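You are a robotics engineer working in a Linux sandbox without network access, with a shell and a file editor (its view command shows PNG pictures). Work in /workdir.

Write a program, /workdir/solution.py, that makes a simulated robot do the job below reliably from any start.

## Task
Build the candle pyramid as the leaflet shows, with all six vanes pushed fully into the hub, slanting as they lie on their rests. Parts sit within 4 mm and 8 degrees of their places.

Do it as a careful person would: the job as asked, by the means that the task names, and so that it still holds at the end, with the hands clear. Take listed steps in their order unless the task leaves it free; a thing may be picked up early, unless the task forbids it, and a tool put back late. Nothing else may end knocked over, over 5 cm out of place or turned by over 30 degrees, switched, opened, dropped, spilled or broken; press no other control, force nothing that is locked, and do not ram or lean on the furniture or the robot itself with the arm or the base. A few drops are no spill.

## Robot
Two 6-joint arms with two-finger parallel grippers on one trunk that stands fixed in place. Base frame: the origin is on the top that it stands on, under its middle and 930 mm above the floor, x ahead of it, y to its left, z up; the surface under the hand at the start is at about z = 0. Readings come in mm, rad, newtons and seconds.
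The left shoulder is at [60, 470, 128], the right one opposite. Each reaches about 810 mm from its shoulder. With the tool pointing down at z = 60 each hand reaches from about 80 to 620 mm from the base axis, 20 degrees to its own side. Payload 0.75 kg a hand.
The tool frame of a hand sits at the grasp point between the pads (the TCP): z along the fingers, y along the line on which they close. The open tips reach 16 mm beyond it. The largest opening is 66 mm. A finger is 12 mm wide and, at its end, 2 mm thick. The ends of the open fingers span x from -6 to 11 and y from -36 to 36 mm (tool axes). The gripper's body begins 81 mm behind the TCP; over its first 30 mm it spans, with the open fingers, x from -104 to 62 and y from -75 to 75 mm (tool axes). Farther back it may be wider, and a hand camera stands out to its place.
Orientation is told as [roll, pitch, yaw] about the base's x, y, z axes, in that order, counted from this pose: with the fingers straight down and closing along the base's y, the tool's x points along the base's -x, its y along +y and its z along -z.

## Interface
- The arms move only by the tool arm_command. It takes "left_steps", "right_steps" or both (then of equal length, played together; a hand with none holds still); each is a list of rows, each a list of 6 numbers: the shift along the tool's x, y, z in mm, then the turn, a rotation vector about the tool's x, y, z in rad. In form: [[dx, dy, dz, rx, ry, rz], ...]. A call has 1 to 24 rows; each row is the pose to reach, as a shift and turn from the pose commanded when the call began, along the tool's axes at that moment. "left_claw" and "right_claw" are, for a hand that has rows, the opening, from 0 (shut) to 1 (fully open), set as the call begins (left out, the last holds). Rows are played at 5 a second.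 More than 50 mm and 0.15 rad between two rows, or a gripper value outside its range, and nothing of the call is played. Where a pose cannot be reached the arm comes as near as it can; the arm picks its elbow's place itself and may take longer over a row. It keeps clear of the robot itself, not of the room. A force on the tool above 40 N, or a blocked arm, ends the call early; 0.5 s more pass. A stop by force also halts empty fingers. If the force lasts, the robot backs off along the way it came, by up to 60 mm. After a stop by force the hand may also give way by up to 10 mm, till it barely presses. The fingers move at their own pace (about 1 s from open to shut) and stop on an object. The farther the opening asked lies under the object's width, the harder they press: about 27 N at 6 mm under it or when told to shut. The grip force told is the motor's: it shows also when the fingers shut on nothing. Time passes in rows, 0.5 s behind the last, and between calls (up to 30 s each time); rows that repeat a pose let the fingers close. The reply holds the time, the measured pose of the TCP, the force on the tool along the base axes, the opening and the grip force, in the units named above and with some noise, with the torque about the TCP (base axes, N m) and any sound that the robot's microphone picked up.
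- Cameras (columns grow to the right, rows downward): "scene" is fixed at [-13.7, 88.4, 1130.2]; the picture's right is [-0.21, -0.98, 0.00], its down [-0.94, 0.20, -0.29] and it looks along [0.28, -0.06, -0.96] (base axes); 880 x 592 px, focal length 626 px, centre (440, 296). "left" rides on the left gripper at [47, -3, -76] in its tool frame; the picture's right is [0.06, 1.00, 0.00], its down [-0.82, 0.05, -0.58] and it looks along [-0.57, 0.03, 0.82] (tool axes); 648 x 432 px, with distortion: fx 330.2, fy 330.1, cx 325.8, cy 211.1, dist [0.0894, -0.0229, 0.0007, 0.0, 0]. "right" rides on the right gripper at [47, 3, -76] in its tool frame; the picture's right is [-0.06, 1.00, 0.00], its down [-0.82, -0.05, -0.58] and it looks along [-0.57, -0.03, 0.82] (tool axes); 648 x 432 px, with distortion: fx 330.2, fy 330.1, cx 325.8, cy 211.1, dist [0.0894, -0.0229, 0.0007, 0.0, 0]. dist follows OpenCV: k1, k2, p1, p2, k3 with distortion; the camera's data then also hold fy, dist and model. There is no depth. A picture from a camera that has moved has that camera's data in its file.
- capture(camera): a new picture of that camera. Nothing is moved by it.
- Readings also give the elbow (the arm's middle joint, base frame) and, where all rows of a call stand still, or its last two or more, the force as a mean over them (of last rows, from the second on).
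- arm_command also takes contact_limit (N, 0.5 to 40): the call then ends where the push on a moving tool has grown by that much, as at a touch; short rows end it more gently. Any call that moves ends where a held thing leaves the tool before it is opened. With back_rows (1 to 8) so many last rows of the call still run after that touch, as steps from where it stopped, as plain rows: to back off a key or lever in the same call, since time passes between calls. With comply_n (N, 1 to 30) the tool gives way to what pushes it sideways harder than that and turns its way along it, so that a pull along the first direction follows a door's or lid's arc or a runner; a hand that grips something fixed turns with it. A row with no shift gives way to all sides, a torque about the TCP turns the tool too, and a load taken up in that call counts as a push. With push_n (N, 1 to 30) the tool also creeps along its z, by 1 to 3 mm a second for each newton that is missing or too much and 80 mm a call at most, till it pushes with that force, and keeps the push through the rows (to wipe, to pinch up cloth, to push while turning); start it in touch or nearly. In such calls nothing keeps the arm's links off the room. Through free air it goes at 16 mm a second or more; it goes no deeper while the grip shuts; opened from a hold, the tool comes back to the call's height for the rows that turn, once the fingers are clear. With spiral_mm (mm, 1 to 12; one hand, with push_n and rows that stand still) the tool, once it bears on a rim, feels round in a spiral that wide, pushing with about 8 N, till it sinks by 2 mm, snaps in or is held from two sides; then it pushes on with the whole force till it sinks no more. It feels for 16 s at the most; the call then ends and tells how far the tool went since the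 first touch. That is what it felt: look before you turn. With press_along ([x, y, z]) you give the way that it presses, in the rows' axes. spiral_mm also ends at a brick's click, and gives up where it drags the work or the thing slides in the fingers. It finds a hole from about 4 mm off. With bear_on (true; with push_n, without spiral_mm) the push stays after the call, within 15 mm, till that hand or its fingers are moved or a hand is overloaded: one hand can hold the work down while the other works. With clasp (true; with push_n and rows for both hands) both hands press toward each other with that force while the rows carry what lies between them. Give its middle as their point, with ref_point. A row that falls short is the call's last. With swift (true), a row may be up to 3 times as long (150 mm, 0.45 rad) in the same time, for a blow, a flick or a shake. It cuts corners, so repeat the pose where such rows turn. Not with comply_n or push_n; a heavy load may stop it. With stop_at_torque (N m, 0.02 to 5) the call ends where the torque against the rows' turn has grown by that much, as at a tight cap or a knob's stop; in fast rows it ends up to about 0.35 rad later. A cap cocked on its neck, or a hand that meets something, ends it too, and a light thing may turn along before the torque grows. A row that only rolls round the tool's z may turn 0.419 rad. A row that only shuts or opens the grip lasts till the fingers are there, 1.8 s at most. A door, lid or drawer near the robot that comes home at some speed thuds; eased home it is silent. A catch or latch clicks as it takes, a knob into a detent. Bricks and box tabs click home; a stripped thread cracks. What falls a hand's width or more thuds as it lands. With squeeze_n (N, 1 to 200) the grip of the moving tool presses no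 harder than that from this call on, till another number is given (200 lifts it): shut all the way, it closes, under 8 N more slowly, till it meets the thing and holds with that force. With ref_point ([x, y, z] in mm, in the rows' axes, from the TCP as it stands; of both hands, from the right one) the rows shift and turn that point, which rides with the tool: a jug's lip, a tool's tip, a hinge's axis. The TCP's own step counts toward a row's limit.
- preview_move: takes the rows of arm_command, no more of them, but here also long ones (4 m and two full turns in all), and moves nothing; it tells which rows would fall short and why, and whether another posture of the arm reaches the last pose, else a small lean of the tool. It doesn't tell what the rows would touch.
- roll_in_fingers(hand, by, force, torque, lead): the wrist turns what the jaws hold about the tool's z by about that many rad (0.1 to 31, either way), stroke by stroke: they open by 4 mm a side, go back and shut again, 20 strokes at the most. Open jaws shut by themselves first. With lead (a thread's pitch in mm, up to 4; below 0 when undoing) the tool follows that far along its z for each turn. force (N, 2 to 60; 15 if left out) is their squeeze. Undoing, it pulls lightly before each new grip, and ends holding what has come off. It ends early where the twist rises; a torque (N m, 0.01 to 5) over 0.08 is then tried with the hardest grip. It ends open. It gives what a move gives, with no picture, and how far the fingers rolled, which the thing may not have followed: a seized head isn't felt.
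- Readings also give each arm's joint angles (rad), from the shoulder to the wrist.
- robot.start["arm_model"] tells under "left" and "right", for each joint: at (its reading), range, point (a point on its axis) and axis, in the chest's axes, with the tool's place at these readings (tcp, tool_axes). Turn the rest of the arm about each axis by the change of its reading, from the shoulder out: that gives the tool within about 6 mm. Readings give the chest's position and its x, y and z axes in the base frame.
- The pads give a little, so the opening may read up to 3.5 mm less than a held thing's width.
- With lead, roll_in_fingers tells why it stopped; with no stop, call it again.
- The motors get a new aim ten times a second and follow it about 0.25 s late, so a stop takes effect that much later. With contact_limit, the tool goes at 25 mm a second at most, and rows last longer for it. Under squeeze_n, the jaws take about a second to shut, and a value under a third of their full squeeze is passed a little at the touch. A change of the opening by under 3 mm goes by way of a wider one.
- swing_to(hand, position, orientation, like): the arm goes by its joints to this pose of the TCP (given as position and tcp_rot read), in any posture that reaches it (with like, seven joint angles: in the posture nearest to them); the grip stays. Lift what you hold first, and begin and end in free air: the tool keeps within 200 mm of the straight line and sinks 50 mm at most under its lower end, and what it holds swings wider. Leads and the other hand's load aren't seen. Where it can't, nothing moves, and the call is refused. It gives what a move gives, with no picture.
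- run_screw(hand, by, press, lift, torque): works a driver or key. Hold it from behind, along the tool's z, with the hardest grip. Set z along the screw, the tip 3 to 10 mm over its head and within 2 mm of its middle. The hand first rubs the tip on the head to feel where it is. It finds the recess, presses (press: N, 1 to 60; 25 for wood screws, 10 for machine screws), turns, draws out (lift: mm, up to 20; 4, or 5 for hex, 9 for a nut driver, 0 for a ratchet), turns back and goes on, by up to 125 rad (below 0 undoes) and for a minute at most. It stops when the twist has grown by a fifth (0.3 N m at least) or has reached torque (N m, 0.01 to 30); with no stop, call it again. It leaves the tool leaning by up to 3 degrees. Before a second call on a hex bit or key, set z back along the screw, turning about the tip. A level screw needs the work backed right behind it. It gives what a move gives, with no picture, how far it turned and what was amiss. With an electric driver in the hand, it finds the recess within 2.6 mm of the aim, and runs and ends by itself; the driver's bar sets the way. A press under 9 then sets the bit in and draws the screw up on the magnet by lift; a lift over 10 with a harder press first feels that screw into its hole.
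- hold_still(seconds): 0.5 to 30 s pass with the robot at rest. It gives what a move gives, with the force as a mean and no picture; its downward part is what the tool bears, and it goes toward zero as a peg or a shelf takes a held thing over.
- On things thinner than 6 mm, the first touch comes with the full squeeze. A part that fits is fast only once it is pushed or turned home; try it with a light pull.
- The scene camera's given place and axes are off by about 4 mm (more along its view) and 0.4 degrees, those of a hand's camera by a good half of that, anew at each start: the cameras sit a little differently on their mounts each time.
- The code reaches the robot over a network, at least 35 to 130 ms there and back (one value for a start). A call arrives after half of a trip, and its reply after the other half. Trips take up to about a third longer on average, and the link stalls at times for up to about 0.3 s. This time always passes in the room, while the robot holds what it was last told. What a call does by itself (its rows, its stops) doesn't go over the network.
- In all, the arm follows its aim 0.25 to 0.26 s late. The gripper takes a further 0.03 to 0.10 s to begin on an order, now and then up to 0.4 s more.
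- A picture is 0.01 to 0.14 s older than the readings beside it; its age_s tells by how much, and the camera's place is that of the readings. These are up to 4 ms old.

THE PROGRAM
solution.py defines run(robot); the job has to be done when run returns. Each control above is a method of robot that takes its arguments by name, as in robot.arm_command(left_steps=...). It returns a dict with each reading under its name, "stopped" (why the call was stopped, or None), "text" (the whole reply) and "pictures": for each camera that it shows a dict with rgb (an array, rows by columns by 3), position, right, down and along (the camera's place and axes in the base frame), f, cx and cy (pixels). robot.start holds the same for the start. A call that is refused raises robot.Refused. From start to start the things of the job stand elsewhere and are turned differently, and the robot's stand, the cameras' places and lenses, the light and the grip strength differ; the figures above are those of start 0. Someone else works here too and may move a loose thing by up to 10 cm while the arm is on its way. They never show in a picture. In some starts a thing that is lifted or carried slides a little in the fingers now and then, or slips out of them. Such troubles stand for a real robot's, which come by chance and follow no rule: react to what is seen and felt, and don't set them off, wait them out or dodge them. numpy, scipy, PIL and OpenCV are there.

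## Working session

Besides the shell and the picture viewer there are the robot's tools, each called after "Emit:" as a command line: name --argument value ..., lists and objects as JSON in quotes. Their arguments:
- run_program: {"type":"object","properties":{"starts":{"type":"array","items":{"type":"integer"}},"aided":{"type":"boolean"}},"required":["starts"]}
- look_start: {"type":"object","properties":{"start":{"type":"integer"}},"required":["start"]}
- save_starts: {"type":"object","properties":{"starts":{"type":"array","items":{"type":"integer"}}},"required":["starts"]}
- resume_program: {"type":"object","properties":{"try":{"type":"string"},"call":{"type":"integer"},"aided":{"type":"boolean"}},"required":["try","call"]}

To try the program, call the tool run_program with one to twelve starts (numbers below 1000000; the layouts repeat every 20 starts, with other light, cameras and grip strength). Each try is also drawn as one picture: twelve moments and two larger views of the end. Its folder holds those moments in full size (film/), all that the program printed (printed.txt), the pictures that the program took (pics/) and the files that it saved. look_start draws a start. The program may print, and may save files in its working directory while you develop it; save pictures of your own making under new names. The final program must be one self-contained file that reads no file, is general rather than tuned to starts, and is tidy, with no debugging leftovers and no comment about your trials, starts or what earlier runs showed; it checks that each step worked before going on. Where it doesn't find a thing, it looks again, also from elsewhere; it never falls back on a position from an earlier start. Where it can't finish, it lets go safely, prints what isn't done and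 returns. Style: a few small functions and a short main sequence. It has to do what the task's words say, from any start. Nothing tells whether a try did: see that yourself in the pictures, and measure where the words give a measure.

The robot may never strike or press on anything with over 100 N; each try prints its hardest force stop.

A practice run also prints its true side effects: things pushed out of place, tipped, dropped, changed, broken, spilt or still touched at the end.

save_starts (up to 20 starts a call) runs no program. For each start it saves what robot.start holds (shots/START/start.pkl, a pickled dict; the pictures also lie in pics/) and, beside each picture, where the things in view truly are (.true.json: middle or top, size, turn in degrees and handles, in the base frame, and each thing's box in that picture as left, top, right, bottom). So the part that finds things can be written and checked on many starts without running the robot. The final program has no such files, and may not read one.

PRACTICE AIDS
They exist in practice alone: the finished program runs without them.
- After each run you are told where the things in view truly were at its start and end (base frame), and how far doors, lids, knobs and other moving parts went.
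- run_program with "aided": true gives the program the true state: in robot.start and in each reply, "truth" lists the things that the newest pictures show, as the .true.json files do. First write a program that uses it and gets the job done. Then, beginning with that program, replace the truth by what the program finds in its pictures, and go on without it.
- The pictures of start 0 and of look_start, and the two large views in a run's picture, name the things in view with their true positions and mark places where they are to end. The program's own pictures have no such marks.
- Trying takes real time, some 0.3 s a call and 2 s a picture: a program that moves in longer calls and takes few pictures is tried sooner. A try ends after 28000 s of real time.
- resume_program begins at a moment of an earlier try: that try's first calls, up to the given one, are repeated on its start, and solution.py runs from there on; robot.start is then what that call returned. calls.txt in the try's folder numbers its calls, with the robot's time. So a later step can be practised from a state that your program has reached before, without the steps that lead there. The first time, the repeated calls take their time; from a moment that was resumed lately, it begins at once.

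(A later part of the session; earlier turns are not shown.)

```bash
cd /workdir && cat src/a_geom.py src/b_shape.py
```

```text
import functools
import itertools

import cv2
import numpy as np
from scipy.sparse.csgraph import dijkstra
from scipy.spatial import ConvexHull
from scipy.spatial.transform import Rotation

rad, deg = np.radians, np.degrees
X, Y, Z = np.eye(3)


# ---------------------------------------------------------------- poses (4 x 4, mm)

def unit(v):
    return v / np.maximum(np.linalg.norm(v, axis=-1, keepdims=True), 1e-12)


def norm(v):
    return float(np.linalg.norm(v))


def wrap(angle, period=2 * np.pi):
    return (angle + period / 2) % period - period / 2


def pose(p=(0, 0, 0), R=None):
    T = np.eye(4)
    T[:3, 3] = p
    if R is not None:
        T[:3, :3] = R
    return T


def rot(v):
    return cv2.Rodrigues(np.asarray(v, float))[0]


def turn(v):
    return pose(R=rot(v))


def inv(T):
    return pose(-T[:3, :3].T @ T[:3, 3], T[:3, :3].T)


def apply(T, points):
    return np.asarray(points, float) @ T[:3, :3].T + T[:3, 3]


def step(v):
    """The pose for a shift and a rotation vector."""
    return pose(v[:3], rot(v[3:]))


def offset(A, B):
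    """Shift and rotation vector that lead from A to B, along A's axes."""
    D = inv(A) @ B
    return np.r_[D[:3, 3], Rotation.from_matrix(D[:3, :3]).as_rotvec()]


def shifted(T, v):
    return pose(T[:3, 3] + v, T[:3, :3])


def rot_between(a, b):
    axis = np.cross(a, b)
    if norm(axis) < 1e-9 and a @ b < 0:
        return rot(np.pi * unit(np.cross(a, [0.6, 0.8, 0.01])))
    return rot(unit(axis) * np.arctan2(norm(axis), a @ b))


def angle_between(a, b):
    return deg(np.arctan2(norm(np.cross(a, b)), a @ b))


def heading(v):
    return np.arctan2(v[1], v[0])


def level(angle):
    return np.array([np.cos(angle), np.sin(angle), 0.0])


# ---------------------------------------------------------------- shapes

COLOURS = dict(table=(182, 160, 143), mat=(125, 133, 124), walnut=(122, 89, 73), pine=(240, 212, 162),
               brass=(190, 145, 62), red=(188, 46, 41), black=(45, 45, 48), green=(88, 148, 104),
               paper=(240, 238, 235), steel=(120, 120, 118), hole=(38, 26, 22), knot=(120, 95, 60),
               socket=(95, 16, 18), robot=(48, 48, 50), unknown=(170, 165, 160))
MATERIAL = {name: i for i, name in enumerate(COLOURS)}
RGB = np.array(list(COLOURS.values()), float)
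EDGE_STEP = 1.003
MAX_FACES = 12


class Shape:
    """Cone sections and convex blocks, with points along their edges."""

    def __init__(self):
        self.cones = np.zeros((0, 11))      # foot, axis, height, two radii, material, outlined
        self.planes = np.zeros((0, MAX_FACES, 4))
        self.balls = np.zeros((0, 5))       # ball round each block, material
        self.edges = np.zeros((0, 6))       # point, direction
        self.corners = np.zeros((0, 3))

    def line(self, a, b):
        a, b = np.array(a, float), np.array(b, float)
        n = max(int(norm(b - a) / EDGE_STEP), 1)
        points = a + np.outer((np.arange(n) + 0.5) / n, b - a)
        self.edges = np.vstack([self.edges, np.c_[points, np.tile(unit(b - a), (n, 1))]])

    def circle(self, T, r, z):
        n = max(int(2 * np.pi * r / EDGE_STEP), 16)
        a = np.arange(n) * 2 * np.pi / n
        points = apply(T, np.c_[r * np.cos(a), r * np.sin(a), np.full(n, z)])
        self.edges = np.vstack([self.edges, np.c_[points, np.c_[-np.sin(a), np.cos(a), 0 * a] @ T[:3, :3].T]])

    def lathe(self, material, profile, T=np.eye(4), edges=True):
        """A turned piece from (radius, height) pairs that rise along T's z."""
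        for (r0, z0), (r1, z1) in zip(profile, profile[1:]):
            if z1 > z0:
                row = [*apply(T, [0, 0, z0]), *T[:3, 2], z1 - z0, r0, r1, MATERIAL[material], edges]
                self.cones = np.vstack([self.cones, row])
        for r, z in profile if edges else ():
            self.circle(T, r, z)
        return self

    def hole(self, x, y, z, r, material='hole'):
        self.lathe(material, [(r, z - 0.02), (r, z + 0.02)], pose([x, y, 0]), edges=False)
        self.circle(pose([x, y, 0]), r, z + 0.02)

    def block(self, material, corners):
        corners = np.array(corners, float)
        faces = ConvexHull(corners).equations
        faces = faces[np.unique(faces.round(4) + 0.0, axis=0, return_index=True)[1]]
        middle = (corners.min(0) + corners.max(0)) / 2
        self.planes = np.vstack([self.planes, [np.resize(faces, (MAX_FACES, 4))]])
        radius = np.linalg.norm(corners - middle, axis=1).max()
        self.balls = np.vstack([self.balls, [*middle, radius, MATERIAL[material]]])
        self.corners = np.vstack([self.corners, corners])
        return self

    def prism(self, material, outline, z0, z1, T=np.eye(4), edges=True):
        low, high = (apply(T, [(x, y, z) for x, y in outline]) for z in (z0, z1))
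        for i in range(len(outline)) if edges else ():
            self.line(high[i - 1], high[i])
            if z1 - z0 > 0.5:
                self.line(low[i - 1], low[i])
                self.line(low[i], high[i])
        return self.block(material, np.vstack([low, high]))

    def box(self, material, xs, ys, zs, T=np.eye(4), edges=True):
        outline = [(xs[0], ys[0]), (xs[1], ys[0]), (xs[1], ys[1]), (xs[0], ys[1])]
        return self.prism(material, outline, *zs, T, edges)

    def outline(self, eye):
        """Edge points, with those where the turned pieces are seen to end from this eye."""
        c = self.cones[self.cones[:, 10] > 0]
        foot, axis, height, r0, r1 = c[:, :3], c[:, 3:6], c[:, 6], c[:, 7], c[:, 8]
        rise = np.sum((eye - foot) * axis, 1)
        out = eye - foot - rise[:, None] * axis
        cos = (r0 + (r1 - r0) / height * rise) / np.maximum(np.linalg.norm(out, axis=1), 1e-6)
        counts = np.where(abs(cos) < 0.98, np.maximum(height / EDGE_STEP, 1), 0).astype(int)
        i = np.repeat(np.arange(len(c)), counts)
        s = ((np.arange(len(i)) - (np.cumsum(counts) - counts)[i] + 0.5) / counts[i])[:, None]
        parts = [self.edges]
        for side in (-1, 1):
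            way = cos[i, None] * unit(out[i]) + side * np.sqrt(1 - cos[i, None] ** 2) * np.cross(axis[i], unit(out[i]))
            run = axis[i] * height[i, None] + way * (r1 - r0)[i, None]
            parts.append(np.c_[foot[i] + way * r0[i, None] + s * run, unit(run)])
        return np.vstack(parts)

    def skin(self):
        """Points spread over the shape's edges and flanks."""
        flanks = [self.outline(1e4 * eye)[len(self.edges):, :3] for eye in (X, Y)]
        return np.vstack([self.corners, np.vstack([self.edges[:, :3], *flanks])[::5]])

    def bounds(self):
        return self.skin.min(0) - 2, self.skin.max(0) + 2

    def gap(self, points, limit):
        """How far the nearest of the points lies outside the shape, up to the limit."""
        points = points[np.all((points > self.bounds[0] - limit) & (points < self.bounds[1] + limit), 1)]
        if len(points) and len(self.cones):
            c, d = self.cones, points[:, None] - self.cones[:, :3]
            h = np.einsum('nck,ck->nc', d, c[:, 3:6])
            radius = c[:, 7] + (c[:, 8] - c[:, 7]) * np.clip(h / c[:, 6], 0, 1)
            out, past = np.sqrt(abs(np.sum(d * d, 2) - h * h)) - radius, abs(h - c[:, 6] / 2) - c[:, 6] / 2
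            limit = min(limit, np.where(np.minimum(out, past) > 0, np.hypot(out, past), np.maximum(out, past)).min())
        if len(points) and len(self.planes):
            near = np.linalg.norm(self.balls[:, :3] - points.mean(0), axis=1) - self.balls[:, 3]
            planes = self.planes[near < limit + norm(np.ptp(points, axis=0))]
            limit = min(limit, (planes[..., :3] @ points.T + planes[..., 3:]).max(1).min(initial=limit))
        return limit


class Frame:
    """A pose, perhaps riding on another one, and the shape that it carries."""

    def __init__(self, T, shape=None, parent=None):
        self.T, self.shape, self.parent = T, shape, parent

    def world(self):
        return self.T if self.parent is None else self.parent.world() @ self.T

    def chain(self):
        return [self] + (self.parent.chain() if self.parent else [])


def clearance(these, those, limit=25.0):
    """The least gap between two groups of bodies, up to the limit."""
    placed = [[(b.shape, b.world()) for b in group] for group in (these, those)]
    balls = [np.array([[*apply(T, sum(s.bounds) / 2), norm(s.bounds[1] - s.bounds[0]) / 2] for s, T in group])
             for group in placed]
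    apart = np.linalg.norm(balls[0][:, None, :3] - balls[1][:, :3], axis=2) - balls[0][:, 3:] - balls[1][:, 3]
    for i, j in zip(*np.nonzero(apart < limit)):
        (a, A), (b, B) = placed[0][i], placed[1][j]
        D = inv(B) @ A
        limit = a.gap(apply(inv(D), b.skin), b.gap(apply(D, a.skin), limit))
        if limit <= 0:
            break
    return limit


def pairs_near(rays, centres, radii):
    """The rays from the origin that pass through each ball."""
    along = rays.astype('f4') @ centres.T.astype('f4')
    need = np.sum(centres ** 2, 1) - radii ** 2 - 1
    return np.nonzero(along > np.where(need > 0, np.sqrt(abs(need)), -1e9).astype('f4'))


def hit_cones(rays, cones):
    i, j = pairs_near(rays, cones[:, :3] + cones[:, 3:6] * cones[:, 6:7] / 2,
                      np.hypot(cones[:, 6] / 2, cones[:, 7:9].max(1)))
    d, c = rays[i], cones[j]
    o, axis, height, r0, r1 = -c[:, :3], c[:, 3:6], c[:, 6], c[:, 7], c[:, 8]
    oz, dz, k = np.sum(o * axis, 1), np.sum(d * axis, 1) + 1e-12, (r1 - r0) / height
    o, d = o - oz[:, None] * axis, d - dz[:, None] * axis
    a, b = np.sum(d * d, 1) - (k * dz) ** 2 + 1e-12, np.sum(o * d, 1) - (r0 + k * oz) * k * dz
    disc = b * b - a * (np.sum(o * o, 1) - (r0 + k * oz) ** 2)
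    side = (-b - np.sqrt(abs(disc))) / a
    side[(disc < 0) | (abs(oz + side * dz - height / 2) > height / 2) | (side < 0)] = np.inf
    cap = (np.where(dz < 0, height, 0) - oz) / dz
    cap[(np.linalg.norm(o + cap[:, None] * d, axis=1) > np.where(dz < 0, r1, r0)) | (cap < 0)] = np.inf
    t = np.minimum(side, cap)
    flank = unit(unit(o + np.minimum(t, 1e5)[:, None] * d) - k[:, None] * axis)
    return i, j, t, np.where((cap < side)[:, None], -np.sign(dz)[:, None] * axis, flank)


def hit_blocks(rays, planes, balls):
    i, j = pairs_near(rays, balls[:, :3], balls[:, 3])
    slope = np.einsum('nfk,nk->nf', planes[j, :, :3], rays[i]) + 1e-12
    t = -planes[j, :, 3] / slope
    enter = np.where(slope < 0, t, -np.inf)
    face, near = enter.argmax(1), enter.max(1)
    near[(near > np.where(slope > 0, t, np.inf).min(1)) | (near < 0)] = np.inf
    return i, j, near, planes[j, face, :3]


def cast(bodies, eye, rays):
    """Distance, material, surface normal and body number of what each ray meets first."""
    cones, planes, balls = [], [], []
    for number, body in enumerate(bodies):
        T, s = shifted(body.world(), -eye), body.shape
        c, b = s.cones, s.balls
        cones.append(np.c_[apply(T, c[:, :3]), c[:, 3:6] @ T[:3, :3].T, c[:, 6:10], np.full(len(c), number)])
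        planes.append(s.planes @ inv(T))
        balls.append(np.c_[apply(T, b[:, :3]), b[:, 3:], np.full(len(b), number)])
    cones, planes, balls = np.vstack(cones), np.vstack(planes), np.vstack(balls)
    depth, normal = np.full(len(rays), 1e5), np.tile(Z, (len(rays), 1))
    labels = np.tile([MATERIAL['unknown'], -1], (len(rays), 1))
    for (i, j, t, n), solids in ((hit_cones(rays, cones), cones), (hit_blocks(rays, planes, balls), balls)):
        np.minimum.at(depth, i, t)
        first = t <= depth[i]
        normal[i[first]], labels[i[first]] = n[first], solids[j[first], -2:]
    return depth, labels[:, 0], normal, labels[:, 1]
```

```bash
cd /workdir && cat src/d_fit.py src/e_arm.py
```

```text
# ---------------------------------------------------------------- fitting shapes to pictures

def camera_pose(picture):
    u, _, vt = np.linalg.svd(np.column_stack([picture['right'], picture['down'], picture['along']]))
    return pose(picture['position'], u @ vt)


class View(Frame):
    """A picture, the pose of its camera and the bodies that may show in it."""

    def __init__(self, picture, T, parent=None, bodies=()):
        super().__init__(T, None, parent)
        self.bodies = list(bodies)
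        self.rgb = np.asarray(picture['rgb'], 'f4')
        self.tint = tint(self.rgb)
        self.size = np.array(self.rgb.shape[1::-1])
        self.f = np.array([picture['f'], picture.get('fy', picture['f'])])
        self.centre = np.array([picture['cx'], picture['cy']]) - 0.5
        self.dist = np.array(picture.get('dist', np.zeros(5)), float)

    def project(self, points):
        p = apply(inv(self.world()), points)
        xy = p[..., :2] / np.maximum(p[..., 2:], 1e-3)
        k1, k2, p1, p2, k3 = self.dist
        x, y = xy[..., 0], xy[..., 1]
        r2 = np.minimum(x * x + y * y, 2.0)
        skew = np.stack([2 * p1 * x * y + p2 * (r2 + 2 * x * x), p1 * (r2 + 2 * y * y) + 2 * p2 * x * y], -1)
        bent = xy * (1 + r2 * (k1 + r2 * (k2 + r2 * k3)))[..., None] + np.clip(skew, -0.01, 0.01)
        return bent * self.f + self.centre

    def rays(self, pixels):
        flat = ((np.reshape(pixels, (-1, 1, 2)) - self.centre) / self.f).astype(float)
        xy = cv2.undistortPoints(flat, np.eye(3), self.dist)[:, 0]
        return unit(np.c_[xy, np.ones(len(xy))]) @ self.world()[:3, :3].T

    def eye(self):
        return self.world()[:3, 3]

    def on_level(self, pixels, z):
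        rays = self.rays(pixels)
        return self.eye() + rays * ((z - self.eye()[2]) / np.minimum(rays[:, 2:], -1e-3))

    def inside(self, pixels, margin=3):
        return np.all((pixels > margin) & (pixels < self.size - 1 - margin), -1)

    def freeze(self, moving):
        """Keep the camera and the moving bodies where they stand now."""
        self.T, self.parent = self.world(), None
        self.bodies = [Frame(b.world(), b.shape) if b in moving else b for b in self.bodies]

    def expect(self, pixels, bodies=None):
        return cast(self.bodies if bodies is None else bodies, self.eye(), self.rays(pixels))

    def materials(self):
        """The likeliest material of each pixel, with the light's colour taken from the mat and the table."""
        grid = np.mgrid[8:self.size[0]:16, 8:self.size[1]:16].reshape(2, -1).T
        material = self.expect(grid)[1]
        ground = np.isin(material, [MATERIAL['mat'], MATERIAL['table']])
        light = np.median(np.vstack([self.rgb[grid[:, 1], grid[:, 0]][ground] / RGB[material[ground]], [1, 1, 1]]), 0)
        entries = [(MATERIAL[name], RGB[MATERIAL[name]] * dim + glare) for name, dims, glares in PALETTE
                   for dim in np.geomspace(*dims, 7) for glare in glares]
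        palette = tint(np.minimum(np.array([rgb for _, rgb in entries]) * light, 255))
        seen = tint(cv2.GaussianBlur(self.rgb, (0, 0), 0.7))
        nearest = (seen @ (2 * palette.T) - np.sum(palette ** 2, 1)).argmax(2)
        return np.array([m for m, _ in entries])[nearest]


PALETTE = [('table', (0.4, 1.3), [0]), ('mat', (0.52, 1.35), [0]), ('walnut', (0.45, 1.25), [0]),
           ('pine', (0.45, 1.2), [0]), ('brass', (0.4, 1.1), [0]), ('red', (0.35, 1.25), [0, 25]),
           ('black', (0.3, 1.4), [0]), ('green', (0.5, 1.1), [0, 35, 70]), ('paper', (0.7, 1.1), [0])]


def tint(rgb):
    """Colours in a space where brightness counts for less than hue."""
    log = np.log(rgb + 20).astype('f4')
    return log - 0.65 * log.mean(-1, keepdims=True)


def lookup(image, pixels):
    return cv2.remap(image, pixels[..., 0].astype('f4'), pixels[..., 1].astype('f4'), cv2.INTER_LINEAR,
                     borderMode=cv2.BORDER_REPLICATE)


def shade(material, normal):
    return RGB[material] * (0.68 + 0.32 * np.maximum(normal[:, 2:], -0.1))


class Edges:
    """The edge points that a view should show, with the change of colour across each."""

    def __init__(self, view, subjects, wanted=None, spacing=5.0):
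        self.view, eye = view, view.eye()
        self.subjects = [b for b in view.bodies if b in subjects]
        rows = []
        for number, body in enumerate(self.subjects):
            e = body.shape.outline(apply(inv(body.world()), eye))
            T = body.world()
            p = apply(T, e[:, :3])
            a, b = view.project(p), view.project(p + 0.1 * e[:, 3:] @ T[:3, :3].T)
            gap = np.linalg.norm(b - a, axis=1) * 10 * EDGE_STEP
            share = gap / (spacing * 0.4 if wanted and body in wanted else spacing)
            keep = view.inside(a) & (np.arange(len(e)) * 0.618034 % 1 < share)
            rows.append(np.c_[np.full(len(e), number), e[:, :3], p, a, unit(b - a)[:, ::-1] * [1, -1]][keep])
        rows = np.vstack(rows + [np.zeros((0, 11))])
        if len(rows):
            distance = np.linalg.norm(rows[:, 4:7] - eye, axis=1)
            rows = rows[cast(view.bodies, eye, unit(rows[:, 4:7] - eye))[0] > distance - 0.4]
        change = np.zeros((len(rows), 3))
        if len(rows):
            pixels = rows[:, 7:9] + np.array([-2.4, -0.7, 0.7, 2.4])[:, None, None] * rows[:, 9:11]
            _, material, normal, _ = cast(view.bodies, eye, view.rays(pixels))
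            colour, material = tint(shade(material, normal)).reshape(4, -1, 3), material.reshape(4, -1)
            change = colour[2] - colour[1]
            size = np.linalg.norm(change, axis=1)
            clutter = np.linalg.norm(colour[1] - colour[0], axis=1) + np.linalg.norm(colour[3] - colour[2], axis=1)
            keep = (size > np.where(material[1] == material[2], 0.19, 0.13)) & (clutter < np.maximum(0.9 * size, 0.2))
            rows, change = rows[keep], change[keep]
        self.owner, self.local, self.normal = rows[:, 0].astype(int), rows[:, 1:4], rows[:, 9:11]
        self.change = unit(change)

    def of(self, body):
        return self.owner == (self.subjects.index(body) if body in self.subjects else -1)

    def points(self):
        T = np.array([b.world() for b in self.subjects] + [np.eye(4)])[self.owner]
        return np.einsum('nij,nj->ni', T[:, :3, :3], self.local) + T[:, :3, 3]

    def motion(self, frames):
        """The points' pixels, and how these move with each frame's six freedoms."""
        p = self.points()
        pixels = self.view.project(p)
        slope = np.stack([self.view.project(p + 0.01 * d) - pixels for d in np.eye(3)], -1) * 100
        J = np.zeros((len(p), 2, 6 * len(frames)))
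        for k, frame in enumerate(frames):
            rides = np.array([frame in b.chain() for b in self.subjects] + [False])[self.owner]
            sign = rides.astype(float) - (frame in self.view.chain())
            if sign.any():
                T = frame.world()
                along = slope @ T[:3, :3] * sign[:, None, None]
                J[:, :, 6 * k:6 * k + 6] = np.concatenate([along, np.cross(apply(inv(T), p)[:, None], along)], 2)
        return pixels, J

    def search(self, reach):
        """Find each point's edge along its normal, to a part of a pixel."""
        pixels = self.view.project(self.points())
        self.found, self.weight = pixels, np.zeros(len(pixels))
        if not len(pixels):
            return
        s = np.arange(-2 * reach - 4, 2 * reach + 5) / 2
        line = pixels[:, None] + s[:, None] * self.normal[:, None]
        aside = self.normal[:, None, ::-1] * [1, -1]
        rgb = sum(lookup(self.view.rgb, line + k * aside) for k in (-0.8, 0, 0.8)) / 3
        jump = tint(rgb[:, 6:]) - tint(rgb[:, :-6])
        strength = np.einsum('nsk,nk->ns', jump, self.change)
        strength *= np.clip((abs(strength) / (np.linalg.norm(jump, axis=2) + 1e-6) - 0.2) / 0.5, 0, 1)
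        s = s[3:-3]
        slope = np.linalg.norm(rgb[:, 5:-1] - rgb[:, 1:-5], axis=2)
        peak = (slope[:, 1:-1] >= slope[:, :-2]) & (slope[:, 1:-1] > slope[:, 2:])
        merit = peak * np.sqrt(np.maximum(strength[:, 1:-1], 0)) * (1 - 0.5 * (s[1:-1] / reach) ** 2)
        k, n = merit.argmax(1) + 1, np.arange(len(pixels))
        a, b, c = slope[n, k - 1], slope[n, k], slope[n, k + 1]
        shift = s[k] + 0.25 * np.clip((a - c) / np.minimum(a - 2 * b + c, -1e-6), -1, 1)
        self.found = pixels + shift[:, None] * self.normal
        self.weight = np.clip((strength[n, k] - 0.035) / 0.09, 0, 1) * (merit.max(1) > 0)

    def misses(self):
        return np.sum((self.found - self.view.project(self.points())) * self.normal, 1)


def spread(shift, tilt, pivot=(0, 0, 0)):
    """The root of a pose's covariance, from mm and from degrees about a pivot."""
    root = np.diag(np.r_[np.broadcast_to(shift, 3), rad(np.broadcast_to(tilt, 3))] + 1e-6)
    root[:3, 3:] = np.cross(pivot, root[3:, 3:]).T
    return root


class Fit:
    """Moves the free frames, each within its spread, till the subjects' edges lie on those in the views."""

    def __init__(self, views, subjects, free):
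        self.views, self.subjects, self.frames = views, subjects, list(free)
        self.prior = [f.T.copy() for f in self.frames]
        self.root = np.zeros((6 * len(free),) * 2)
        for k, f in enumerate(self.frames):
            self.root[6 * k:6 * k + 6, 6 * k:6 * k + 6] = free[f]
        self.x = np.zeros(len(self.root))

    def set(self, x):
        self.x = x
        for f, T, v in zip(self.frames, self.prior, (self.root @ x).reshape(-1, 6)):
            f.T = T @ step(v)

    def sample(self, spacing=5.0):
        self.edges = [Edges(v, self.subjects, self.frames, spacing) for v in self.views]

    def sweep(self, width=2.5, budget=5000):
        """Try a grid over the freedoms that move the edges most; returns the grid's step in pixels."""
        self.sample(9.0)
        sets = [(e, *e.motion(self.frames)) for e in self.edges if len(e.owner)]
        if not sets:
            return 0
        A = np.vstack([J.reshape(-1, len(self.x)) for _, _, J in sets]) @ self.root
        size, modes = np.linalg.eigh(A.T @ A / (len(A) / 2))
        size, pitch = np.sqrt(np.maximum(size, 1e-12)), 2.0
        while np.prod(2 * np.floor(width * size / pitch) + 1) > budget:
            pitch *= 1.1
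        ticks = [np.arange(-n, n + 1) * pitch / s for s, n in zip(size, np.floor(width * size / pitch))]
        grid = np.array(list(itertools.product(*ticks))) @ modes.T
        score, count = np.zeros(len(grid)), 0
        for e, pixels, J in sets:
            soft = cv2.GaussianBlur(e.view.tint, (0, 0), pitch * 0.5)
            slopes = np.dstack([np.gradient(soft, axis=1), np.gradient(soft, axis=0)]).reshape(-1, 6) * (pitch + 1)
            want = (e.normal[:, :, None] * e.change[:, None]).reshape(-1, 6).astype('f4')
            for i in range(0, len(pixels), 1 + len(pixels) // 400):
                at = np.clip(pixels[i] + 0.5 + grid @ (J[i] @ self.root).T, 0, e.view.size - 1).astype(int)
                g = slopes[at[:, 1] * e.view.size[0] + at[:, 0]]
                power = np.sum(g * g, 1)
                score += np.maximum(g @ want[i], 0) ** 2 / (power + 0.004)
                count += 1
        self.set(self.x + grid[np.argmax(score / count - 0.004 * np.sum((grid + self.x) ** 2, 1))])
        return pitch

    def solve(self, softness):
        for _ in range(4):
            H, g = np.eye(len(self.x)), -self.x
            for e in self.edges:
                pixels, J = e.motion(self.frames)
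                A = np.einsum('nk,nkj->nj', e.normal, J) @ self.root
                miss = np.sum((e.found - pixels) * e.normal, 1)
                w = e.weight / (1 + (miss / softness) ** 2) ** 2 / max(softness, 1.0) ** 2
                H, g = H + A.T @ (A * w[:, None]), g + A.T @ (w * miss)
            self.set(self.x + np.linalg.solve(H, g))
        self.covariance = self.root @ np.linalg.inv(H) @ self.root.T

    def refine(self, reaches=(8, 5, 3, 2)):
        self.x = np.linalg.solve(self.root, np.concatenate([offset(T, f.T) for T, f in zip(self.prior, self.frames)]))
        for reach in reaches:
            self.sample()
            for _ in range(2):
                for e in self.edges:
                    e.search(reach)
                self.solve(reach * 0.5)
        return self

    def support(self, *bodies):
        """The share and the number of the bodies' edge points that the pictures bear out."""
        good = np.concatenate([((e.weight > 0.15) & (abs(e.misses()) < 1.1))[e.of(b)]
                               for e in self.edges for b in bodies])
        return good.sum() / max(len(good), 1), int(good.sum())

    def doubt(self, frame):
        k = 6 * self.frames.index(frame)
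        return self.covariance[k:k + 6, k:k + 6]


# ---------------------------------------------------------------- the arms

UPPER_ARM, FOREARM, HAND, BEND = 305.85, 300.0, 199.75, np.arctan2(59.55, 300)
LOWEST = np.array([-3.0, -1.75, 0.36, -3.0, 0.2, -3.0])
HIGHEST = np.array([3.0, 1.18, 2.95, 3.0, 2.1, 3.0])
PARKED = rad([0, -48, 124, 0, 85, 0])
POINTING_DOWN = np.diag([-1.0, 1.0, -1.0])
FULL_OPENING = 66.0


def tool_axes(azimuth, lean=0, roll=0):
    """Fingers that lean from straight down toward the azimuth, then roll (degrees)."""
    return rot(rad(azimuth) * Z) @ rot(-rad(lean) * Y) @ POINTING_DOWN @ rot(rad(roll) * Z)


def links(q):
    """The upper arm, forearm and tool for these joint angles, from the shoulder."""
    swing = rot(q[0] * Z)
    upper, fore = swing @ rot((q[1] + BEND) * Y), swing @ rot((q[1] + q[2]) * Y)
    elbow, tool = UPPER_ARM * upper[:, 2], fore @ rot(q[3] * Z) @ rot(q[4] * Y) @ rot(q[5] * Z)
    return pose(R=upper), pose(elbow, fore), pose(elbow + FOREARM * fore[:, 2] + HAND * tool[:, 2], tool)


def joints(T):
    """The joint angles for one or many tool poses; the elbow is past its limit where they are out of reach."""
    R = T[..., :3, :3]
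    x, y, z = np.moveaxis(T[..., :3, 3] - HAND * R[..., 2], -1, 0)
    cos = (x * x + y * y + z * z - UPPER_ARM ** 2 - FOREARM ** 2) / (2 * UPPER_ARM * FOREARM)
    swing, bend = np.arctan2(y, x), np.arccos(np.clip(cos, -1, 1))
    upper = np.arctan2(np.hypot(x, y), z) - np.arctan2(FOREARM * np.sin(bend), UPPER_ARM + FOREARM * np.cos(bend))
    out = np.stack([np.cos(swing), np.sin(swing), 0 * swing], -1)
    along = out * np.sin(upper + bend)[..., None] + Z * np.cos(upper + bend)[..., None]
    aside = np.cross(Z, out)
    M = np.stack([np.cross(aside, along), aside, along], -2) @ R
    return np.stack([swing, upper - BEND, bend + BEND, np.arctan2(M[..., 1, 2], M[..., 0, 2]),
                     np.arccos(np.clip(M[..., 2, 2], -1, 1)), np.arctan2(M[..., 2, 1], -M[..., 2, 0])], -1)


def within_limits(q):
    return np.all((q > LOWEST) & (q < HIGHEST), -1)


def sag_and_friction(q):
    """By how much the joints give under the arm's weight, and by how much they trail when they move."""
    fore = np.sin(q[1] + q[2])
    load = max(np.sin(q[1] + BEND) + 0.55 * fore, 0)
    return rad([0, load, 0.55 * fore, 0, 0.1, 0]), rad([0.28, 0.15 + 0.45 * load, 0.42 * fore, 0.13, 0.15, 0.35])


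class Arm:
    """One arm: where it truly is, learnt from its camera, and moves that allow for its soft joints."""

    def __init__(self, robot, name, stand):
        self.robot, self.name, self.stand = robot, name, stand
        self.shoulder = pose([60, 470 if name == 'left' else -470, 128])
        self.error = np.zeros(18)           # of the shoulder's pose, the joints' zeros and the tool's pose
        self.covariance = np.diag(np.r_[9, 9, 6, rad([0.4, 0.4, 0.4, 1.5, 1.5, 1.5, 2.5, 2.5, 2.5]),
                                        1.5, 1.5, 1.5, rad([0.3, 0.3, 0.3])] ** 2)
        self.upper, self.fore = Frame(pose(), link_shape()), Frame(pose(), link_shape())
        self.hand = Frame(pose(), gripper_shape())
        self.fingers = [Frame(pose(), finger_shape(side), self.hand) for side in (1, -1)]
        self.bodies = [*self.fingers, self.hand, self.fore, self.upper]
        self.camera = Frame(inv(self.tool_reading(robot.start)) @ camera_pose(robot.start['pictures'][name]))
        self.nominal_camera = self.camera.T
        self.aim, self.held, self.q = None, None, None
        self.way = np.zeros(6)
        self.read(robot.start)

    def tool_reading(self, reply):
        R = Rotation.from_euler('xyz', reply[self.name + '_tcp_rot']).as_matrix()
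        return pose(reply[self.name + '_position'], R @ POINTING_DOWN)

    def read(self, reply):
        self.width, self.force = reply[self.name + '_gripper_width'], np.array(reply[self.name + '_wrist_force'])
        self.take_reading(self.tool_reading(reply))

    def take_reading(self, T):
        q = joints(inv(self.shoulder) @ T)
        moved = 0 if self.q is None else min(norm(q - self.q), 1.0)
        self.covariance[12:, 12:] += spread(0.3, 0.06) ** 2 * moved
        self.q = q
        self.show()

    def root(self, error):
        return self.stand.T @ self.shoulder @ step(error[:6])

    def tool(self, q=None, error=None):
        """The tool's true pose at these joint readings."""
        q, error = self.q if q is None else q, self.error if error is None else error
        return self.root(error) @ links(q + error[6:12])[2] @ step(error[12:])

    def joints_for(self, T):
        return joints(inv(self.root(self.error)) @ T @ inv(step(self.error[12:]))) - self.error[6:12]

    def show(self, q=None, width=None):
        """Set the arm's bodies as they would stand at these joints, or as they stand now."""
        q, width = self.q if q is None else q, self.width if width is None else width
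        self.upper.T, self.fore.T, hand = (self.root(self.error) @ T for T in links(q + self.error[6:12]))
        self.hand.T = hand @ step(self.error[12:])
        for finger, side in zip(self.fingers, (1, -1)):
            finger.T = pose([0, side * width / 2, 0])

    def doubt(self):
        """How the tool's pose hangs on the errors, and its covariance."""
        T = self.tool()
        A = np.array([offset(T, self.tool(error=self.error + 1e-5 * d)) for d in np.eye(18)]).T / 1e-5
        return A, A @ self.covariance @ A.T + spread(0.15, 0.03) ** 2

    def learn(self, T, covariance):
        """Take in the tool's pose as a picture has shown it."""
        A, before = self.doubt()
        gain = self.covariance @ A.T @ np.linalg.inv(before)
        self.error = self.error + gain @ offset(self.tool(), T)
        self.covariance = self.covariance - gain @ (before - covariance) @ gain.T
        self.show()

    def command(self, rows, **options):
        reply = self.robot.arm_command(**{self.name + '_steps': np.asarray(rows, float).tolist()}, **options)
        self.read(reply)
        if reply['stopped']:
            self.aim = None
        return reply

    def take_up(self):
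        """Make the commanded pose known again, with the hand staying about where it is."""
        q = self.q - sag_and_friction(self.q)[0]
        T = self.shoulder @ links(q)[2]
        angles = Rotation.from_matrix(T[:3, :3] @ POINTING_DOWN).as_euler('xyz')
        self.read(self.robot.swing_to(hand=self.name, position=T[:3, 3].tolist(), orientation=angles.tolist()))
        self.aim, self.way = q, np.zeros(6)

    def send(self, aims, **options):
        """Play joint aims as rows; False if the arm was stopped."""
        for first in range(0, len(aims), 24):
            start, chunk = links(self.aim)[2], aims[first:first + 24]
            self.aim = chunk[-1]
            if self.command([offset(start, links(q)[2]) for q in chunk], **options)['stopped']:
                return False
        return True

    def follow(self, path, pace=45.0, **options):
        """Go through these joint positions, by no more than `pace` mm a row."""
        if self.aim is None:
            self.take_up()
        aims, last = [self.aim], self.q
        for q in path:
            sag, friction = sag_and_friction(q)
            self.way = np.clip(self.way + (q - last) / rad(0.15), -1, 1)
            aims += subdivide(aims[-1], q - sag + friction * self.way, pace)
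            last = q
        return self.send(aims[1:], **options)

    def line(self, T, start=None, spacing=15.0):
        """Joint positions along the straight way to a tool pose."""
        start = self.tool() if start is None else start
        v = offset(start, T)
        count = int(max(norm(v[:3]) / spacing, norm(v[3:]) / 0.1)) + 1
        return self.joints_for(np.array([start @ step(v * (k + 1) / count) for k in range(count)]))

    def move(self, T, pace=45.0, **options):
        path = self.line(T, spacing=pace * 0.7)
        return bool(within_limits(path).all()) and self.follow(path, pace, **options)

    def run_up(self, T, way):
        """Come to a pose along `way` with every joint moving, so that friction leaves much the same miss each time."""
        line = self.joints_for(np.array([shifted(T, -way * back) for back in (32, 24, 17, 11, 7, 3, 0)]))
        span = line[-1] - line[0]
        extra = np.sign(span) * np.maximum(rad([0.5, 0.9, 0.7, 0.6, 0.6, 0.8]) - abs(span), 0)
        path = line - np.outer([1, 0.65, 0.3, 0, 0, 0, 0], extra)
        return bool(within_limits(path).all()) and self.follow([line[2], path[0], *path])

    def ease(self):
        """Stop pressing and stay."""
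        self.way = np.zeros(6)
        self.follow([self.q])

    def grip(self, width, **options):
        self.command(np.zeros((1, 6)), **{self.name + '_claw': width / FULL_OPENING}, **options)


def subdivide(a, b, pace):
    """Joint positions from a to b that are each within a row's step of the last."""
    for count in itertools.count(1):
        path = np.linspace(a, b, count + 1)
        tools = [links(q)[2] for q in path]
        steps = np.array([offset(A, B) for A, B in zip(tools, tools[1:])]).reshape(-1, 2, 3)
        if np.all(np.linalg.norm(steps, axis=2) < [pace, 0.14]):
            return list(path[1:])
```

```bash
cd /workdir && cat src/f_parts.py src/g_bench.py
```

```text
# ---------------------------------------------------------------- the parts: how they may lie and be gripped

PAD = np.array([2.7, 0, 9])       # the middle of the fingers' hold, in the tool's axes


class Kind:
    """A sort of part. `middle` and `radius` bound its colours; tilts and twists (degrees) are the ways it may lie."""

    def __init__(self, name, shape, colour, middle, radius, tilts, twists, width, grasps):
        self.name, self.shape, self.colour, self.width = name, shape, MATERIAL[colour], width
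        self.middle, self.radius = np.array(middle, float), radius
        self.round = name in ('singer', 'pillar')
        self.lies = [rot(rad(yaw) * Z) @ rot(rad(tilt) * Y) @ rot(rad(twist) * Z)
                     for tilt in tilts for twist in twists for yaw in (range(0, 360, 20) if tilt else [0])]
        self.grasps, self.grasp_costs = (np.array(column) for column in zip(*grasps))


def grasp(point, azimuth, lean, roll, depth):
    """The tool's pose on a part when `point` lies between the pads, `depth` behind the fingertips."""
    return pose(point, tool_axes(azimuth, lean, roll)) @ pose([-PAD[0], 0, depth - 16])


def upright_grasps(heights, depth, leans=(15, 25, 35, 45, 55, 65)):
    return [(grasp([0, 0, height], azimuth, lean, roll, depth), cost + ((lean - 30) / 30) ** 2 + roll / 120)
            for height, cost in heights for lean in leans for roll in (0, 180) for azimuth in range(0, 360, 15)]


TURNTABLE = Kind('turntable', turntable_shape(), 'green', [0, 0, 20], 57, (0, 13, 26, 112), [0], 5.8,
                 upright_grasps([(115, 0), (140, 0.5)], 10))
SINGER = Kind('singer', singer_shape(), 'red', [0, 0, 24], 36, (0, 70, 90), [0], 19, upright_grasps([(25, 0)], 6))
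PILLAR = Kind('pillar', pillar_shape(), 'pine', [0, 0, 66], 66, (0, 75, 90), [0], 20,
              upright_grasps([(78, 0), (116, 0.7)], 9))
CROSS = Kind('cross', cross_shape(), 'walnut', [0, 0, 6], 100, (0, 12), range(0, 90, 15), 26,
             [(grasp(-out * level(rad(azimuth)) + 8 * Z, azimuth, lean, 0, 4), ((lean - 35) / 30) ** 2 + out / 100)
              for azimuth in range(0, 360, 90) for lean in range(15, 60, 5) for out in (32, 45)])
HUB = Kind('hub', hub_shape(), 'red', [0, 0, 14], 29, (0, 24, 90, 140), (0, 20, 40), 15.4,
           upright_grasps([(31, 0)], 4.5, (0, 15, 25, 35, 45)))
VANE = Kind('vane', vane_shape(), 'pine', [64, 0, 0], 64, (0, 30, 150), (90, -90), 8,
            [(grasp([25, 0, 0], 180, lean, 0, 5), ((lean - 25) / 15) ** 2) for lean in range(10, 45, 5)])


class Part(Frame):
    def __init__(self, kind, T=None):
        super().__init__(pose() if T is None else T, kind.shape)
        self.kind, self.found, self.sure, self.fitted = kind, T is not None, T is not None, False

    def middle(self):
        return apply(self.world(), self.kind.middle)

    def spread(self, shift, tilt, pivot=None):
        return spread(shift, np.multiply(tilt, [1, 1, not self.kind.round]),
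                      self.kind.middle if pivot is None else pivot)

    def ride(self, parent):
        T = self.world()
        self.parent, self.T = parent, T if parent is None else inv(parent.world()) @ T


def patches(view, kind, others):
    """The middles of the patches of a kind's colour that the other bodies do not account for."""
    mask = cv2.morphologyEx((view.materials[::2, ::2] == kind.colour).astype('u1'), cv2.MORPH_OPEN, np.ones((2, 2)))
    cells = np.argwhere(mask)
    if not len(cells):
        return []
    depth, material = view.expect(cells[:, ::-1] * 2, others)[:2]
    mask[tuple(cells[np.isin(material, [kind.colour, MATERIAL['robot'], MATERIAL['unknown']])].T)] = 0
    area = np.zeros(mask.shape)
    area[tuple(cells.T)] = (2 * depth / view.f[0]) ** 2
    count, labels, _, middles = cv2.connectedComponentsWithStats(cv2.morphologyEx(mask, cv2.MORPH_OPEN, np.ones((2, 2))))
    areas = np.bincount(labels.ravel(), area.ravel(), count)
    return [2 * middles[k] for k in np.argsort(-areas) if k and areas[k] > 2.5 * kind.radius][:6]


def guesses(view, kind, pixel, others):
    """Ways in which a part may lie at this pixel, as (area explained, share of it borne out, pose)."""
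    spot = view.on_level(pixel, 30)[0]
    ground = max(60 - cast(others, spot + 30 * Z, -Z[None])[0][0], 0)
    depth = norm(spot - view.eye())
    cell = kind.radius / 16 * view.f[0] / depth
    grid = pixel + cell * np.moveaxis(np.mgrid[-26:27, -26:27], 0, -1)[..., ::-1]
    behind, expected = (a.reshape(53, 53) for a in view.expect(grid, others)[:2])
    spots = np.clip(np.rint(grid), 0, view.size - 1).astype(int)
    seen = view.materials[spots[..., 1], spots[..., 0]]
    open_ = view.inside(grid, 0) & (behind > depth - kind.radius)
    colours = [kind.colour] + ([MATERIAL['black'], MATERIAL['pine']] if kind is SINGER else [])
    evidence = np.dstack([open_ * np.where(seen == c, expected != c, -0.7 if c == kind.colour else -0.1)
                          for c in colours]).astype('f4')
    rays, trial, found = view.rays(grid[8:-8, 8:-8]), Frame(pose(), kind.shape), []
    for R in kind.lies:
        height = ground - ((kind.shape.skin - kind.middle) @ R[2]).min()
        trial.T = pose(view.on_level(pixel, height)[0] - R @ kind.middle, R)
        material = cast([trial], view.eye(), rays)[1].reshape(37, 37)
        template = np.dstack([material == c for c in colours]).astype('f4')
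        score = cv2.matchTemplate(evidence, template, cv2.TM_CCORR)
        row, column = np.unravel_index(score.argmax(), score.shape)
        middle = view.on_level(grid[18 + row, 18 + column], height)[0]
        share = min(score.max() / max(template[..., 0].sum(), 1), 1)
        found.append((score.max() * (1 + 0.03 * R[2, 2]), share, pose(middle - R @ kind.middle, R)))
    return found


def recognise(view, part):
    """Poses in which the view may show the part, the likeliest first."""
    others = [b for b in view.bodies if b is not part]
    found = [g for pixel in patches(view, part.kind, others) for g in guesses(view, part.kind, pixel, others)]
    return sorted((g for g in found if g[1] > 0.4), key=lambda g: -g[0])


# ---------------------------------------------------------------- the bench: what stands where, and looking at it

class Failed(Exception):
    """A step did not work; the message says what was seen or felt."""


class Bench:
    def __init__(self, robot):
        self.robot = robot
        self.stand = Frame(pose([-330, 0, 0]), stand_shape())
        self.room, self.lamp, self.mat, self.racks, self.base = (
            Frame(pose(), shape()) for shape in (room_shape, lamp_shape, mat_shape, racks_shape, base_shape))
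        self.turntable, self.hub, self.cross = Part(TURNTABLE), Part(HUB), Part(CROSS, CROSS_REST)
        self.singers = [Part(SINGER) for _ in SINGER_HOLES]
        self.pillars = [Part(PILLAR, T) for T in PILLAR_RACK]
        self.vanes = [Part(VANE, T) for T in VANE_RESTS]
        self.parts = [self.turntable, self.hub, *self.singers, *self.pillars, self.cross, *self.vanes]
        self.left, self.right = self.arms = [Arm(robot, name, self.stand) for name in ('left', 'right')]
        self.scene_error = pose()

    def other(self, arm):
        return self.right if arm is self.left else self.left

    def things(self):
        return [self.lamp, self.room, self.stand, *self.landmarks()] + [p for p in self.parts if p.found]

    def bodies(self):
        """What hides things in a picture."""
        return self.things()[1:] + self.left.bodies + self.right.bodies

    def obstacles(self, arm):
        return [b for b in self.things() if arm.hand not in b.chain()] + self.other(arm).bodies

    def riders(self, part):
        """The part and all that is fitted to it."""
        return [p for p in self.parts if part in p.chain()]

    def landmarks(self):
        return [self.mat, self.racks, self.base]


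def scene_view(bench, picture=None):
    picture = picture or bench.robot.capture(camera='scene')['pictures']['scene']
    return View(picture, camera_pose(picture) @ bench.scene_error, bench.stand, bench.bodies())


def hand_view(bench, arm):
    picture = bench.robot.capture(camera=arm.name)['pictures'][arm.name]
    arm.take_reading(camera_pose(picture) @ inv(arm.nominal_camera))
    return View(picture, arm.camera.T, arm.hand, bench.bodies())


def find_mat(bench):
    """Find where the robot stands to the mat, from the scene camera."""
    view = scene_view(bench)
    marks = bench.landmarks() + [p for p in bench.parts if p.found]
    view.bodies = [bench.room, *marks]
    rough = Fit([view], marks, {bench.stand: spread([60, 60, 0], [0, 0, 1.5])})
    rough.sweep()
    rough.sweep(0.25)
    for arm in bench.arms:
        arm.show()
    view.bodies = bench.bodies()
    fit = Fit([view], marks, {bench.stand: spread([10, 10, 0], [0, 0, 0.7]), view: spread([3, 3, 6], 0.4)}).refine()
    bench.scene_error = bench.scene_error @ inv(fit.prior[1]) @ view.T
    for arm in bench.arms:
        arm.show()
    if fit.support(*marks)[0] < 0.5:
        raise Failed('the mat was not found')


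def calibrate_camera(robot, arm):
    """Find how the hand's camera sits on its mount from the open fingers in its pictures."""
    arm.grip(FULL_OPENING)
    reading = arm.tool_reading(robot.hold_still(seconds=2))
    pictures = [robot.capture(camera=arm.name)['pictures'][arm.name], robot.start['pictures'][arm.name]]
    arm.nominal_camera = inv(reading) @ camera_pose(pictures[0])
    fingers = [Frame(f.T, f.shape) for f in arm.fingers]
    arm.camera.T = arm.nominal_camera
    fit = Fit([View(p, pose(), arm.camera, fingers) for p in pictures], fingers,
              {arm.camera: spread([1.5, 1.5, 2.5], 0.2)})
    fit.sweep()
    fit.refine()


def look(bench, arms, doubts=None, earlier=()):
    """Take a picture with each of these hands, and fit the hands and the doubted parts to them."""
    views, doubts = [hand_view(bench, arm) for arm in arms], doubts or {}
    roots = {arm.hand: np.linalg.cholesky(arm.doubt()[1]) for arm in arms}
    subjects = bench.landmarks() + [p for part in doubts for p in bench.riders(part)]
    fit = Fit(views + list(earlier), subjects, {**roots, **doubts})
    for arm, view in zip(arms, views):
        marks = bench.landmarks() + [p for p in bench.parts if p.sure and p not in subjects and p.parent is None]
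        rough = Fit([view], marks, {arm.hand: 1.5 * roots[arm.hand]})
        if rough.sweep() > 3:
            rough.sweep(0.5)
        rough.refine((6, 3))
    for part, root in doubts.items():
        rough = Fit(fit.views, bench.riders(part), {part: root})
        if rough.sweep() > 3:
            rough.sweep(0.5)
        rough.refine((6, 3))
    fit.refine((3, 2))
    seen = [(arm, arm.hand.T, fit.doubt(arm.hand)) for arm in arms]
    for view in views:
        view.freeze([b for arm in bench.arms for b in arm.bodies])
    for arm, T, covariance in seen:
        arm.learn(T, covariance)
    return fit


def borne_out(fit, part):
    share, count = fit.support(part)
    return share > 0.5 and count > 12


def turn_to_match(views, part, angles):
    """Turn a part about its axis, with what rides on it, till its colour shows where the views have it."""
    T, scores = part.T, np.zeros(len(angles))
    for view in views:
        moving = [b for b in view.bodies if part in b.chain()]
        span = view.project(apply(part.world(), part.shape.skin[part.shape.skin[:, 2] < 30]))
        low, high = np.maximum(span.min(0), 0), np.minimum(span.max(0), view.size - 1)
        pitch = int(np.sqrt(np.prod(abs(high - low)) / 2500)) + 1
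        pixels = np.mgrid[low[0]:high[0]:pitch, low[1]:high[1]:pitch].reshape(2, -1).T.astype(int)
        if len(pixels):
            front = view.expect(pixels, [b for b in view.bodies if b not in moving])[0]
            rays, seen = view.rays(pixels), view.materials[pixels[:, 1], pixels[:, 0]] == part.kind.colour
            for k, angle in enumerate(angles):
                part.T = T @ turn(rad(angle) * Z)
                depth, material = cast(moving, view.eye(), rays)[:2]
                scores[k] += np.sum(seen == ((material == part.kind.colour) & (depth < front))) * pitch ** 2
            part.T = T
    part.T = T @ turn(rad(angles[np.argmax(scores - 0.02 * np.abs(angles))]) * Z)


def identify(bench, views, part):
    """Fit the part to the patch of its colour in the last view; True if the pictures bear that out."""
    for view in views:
        view.bodies = [b for b in view.bodies if b is not part] + [part]
    tried, results = [], []
    for score, _, T in recognise(views[-1], part):
        if len(tried) < 5 and all(differ(part.kind, T, other) for other in tried):
            tried.append(T)
            part.T = T
            fit = Fit(views, [part], {part: part.spread(4, 9)})
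            fit.sweep(budget=3000)
            fit.sweep(0.5, 1000)
            if part.kind is TURNTABLE:
                fit.refine((6, 3))
                turn_to_match(views, part, range(-60, 60, 3))
                fit = Fit(views, [part], {part: part.spread(2, 4)})
            share, count = fit.refine((6, 3, 2)).support(part)
            results.append((share * share * count * score * borne_out(fit, part), part.T))
    best, part.T = max(results + [(0, part.T)], key=lambda r: r[0])
    part.found = part.sure = best > 0
    return part.sure


def differ(kind, A, B):
    turned = angle_between(A[:3, 2], B[:3, 2]) if kind.round else deg(norm(offset(A, B)[3:]))
    return turned > 15 or norm(apply(A, kind.middle) - apply(B, kind.middle)) > kind.radius / 2


def spot_lost(bench, view):
    """Give a rough place to each lost part that shows in the view."""
    for part in bench.parts:
        found = [] if part.found else recognise(view, part)
        if found:
            part.T, part.found, part.sure = found[0][2], True, False
            view.bodies.append(part)
```

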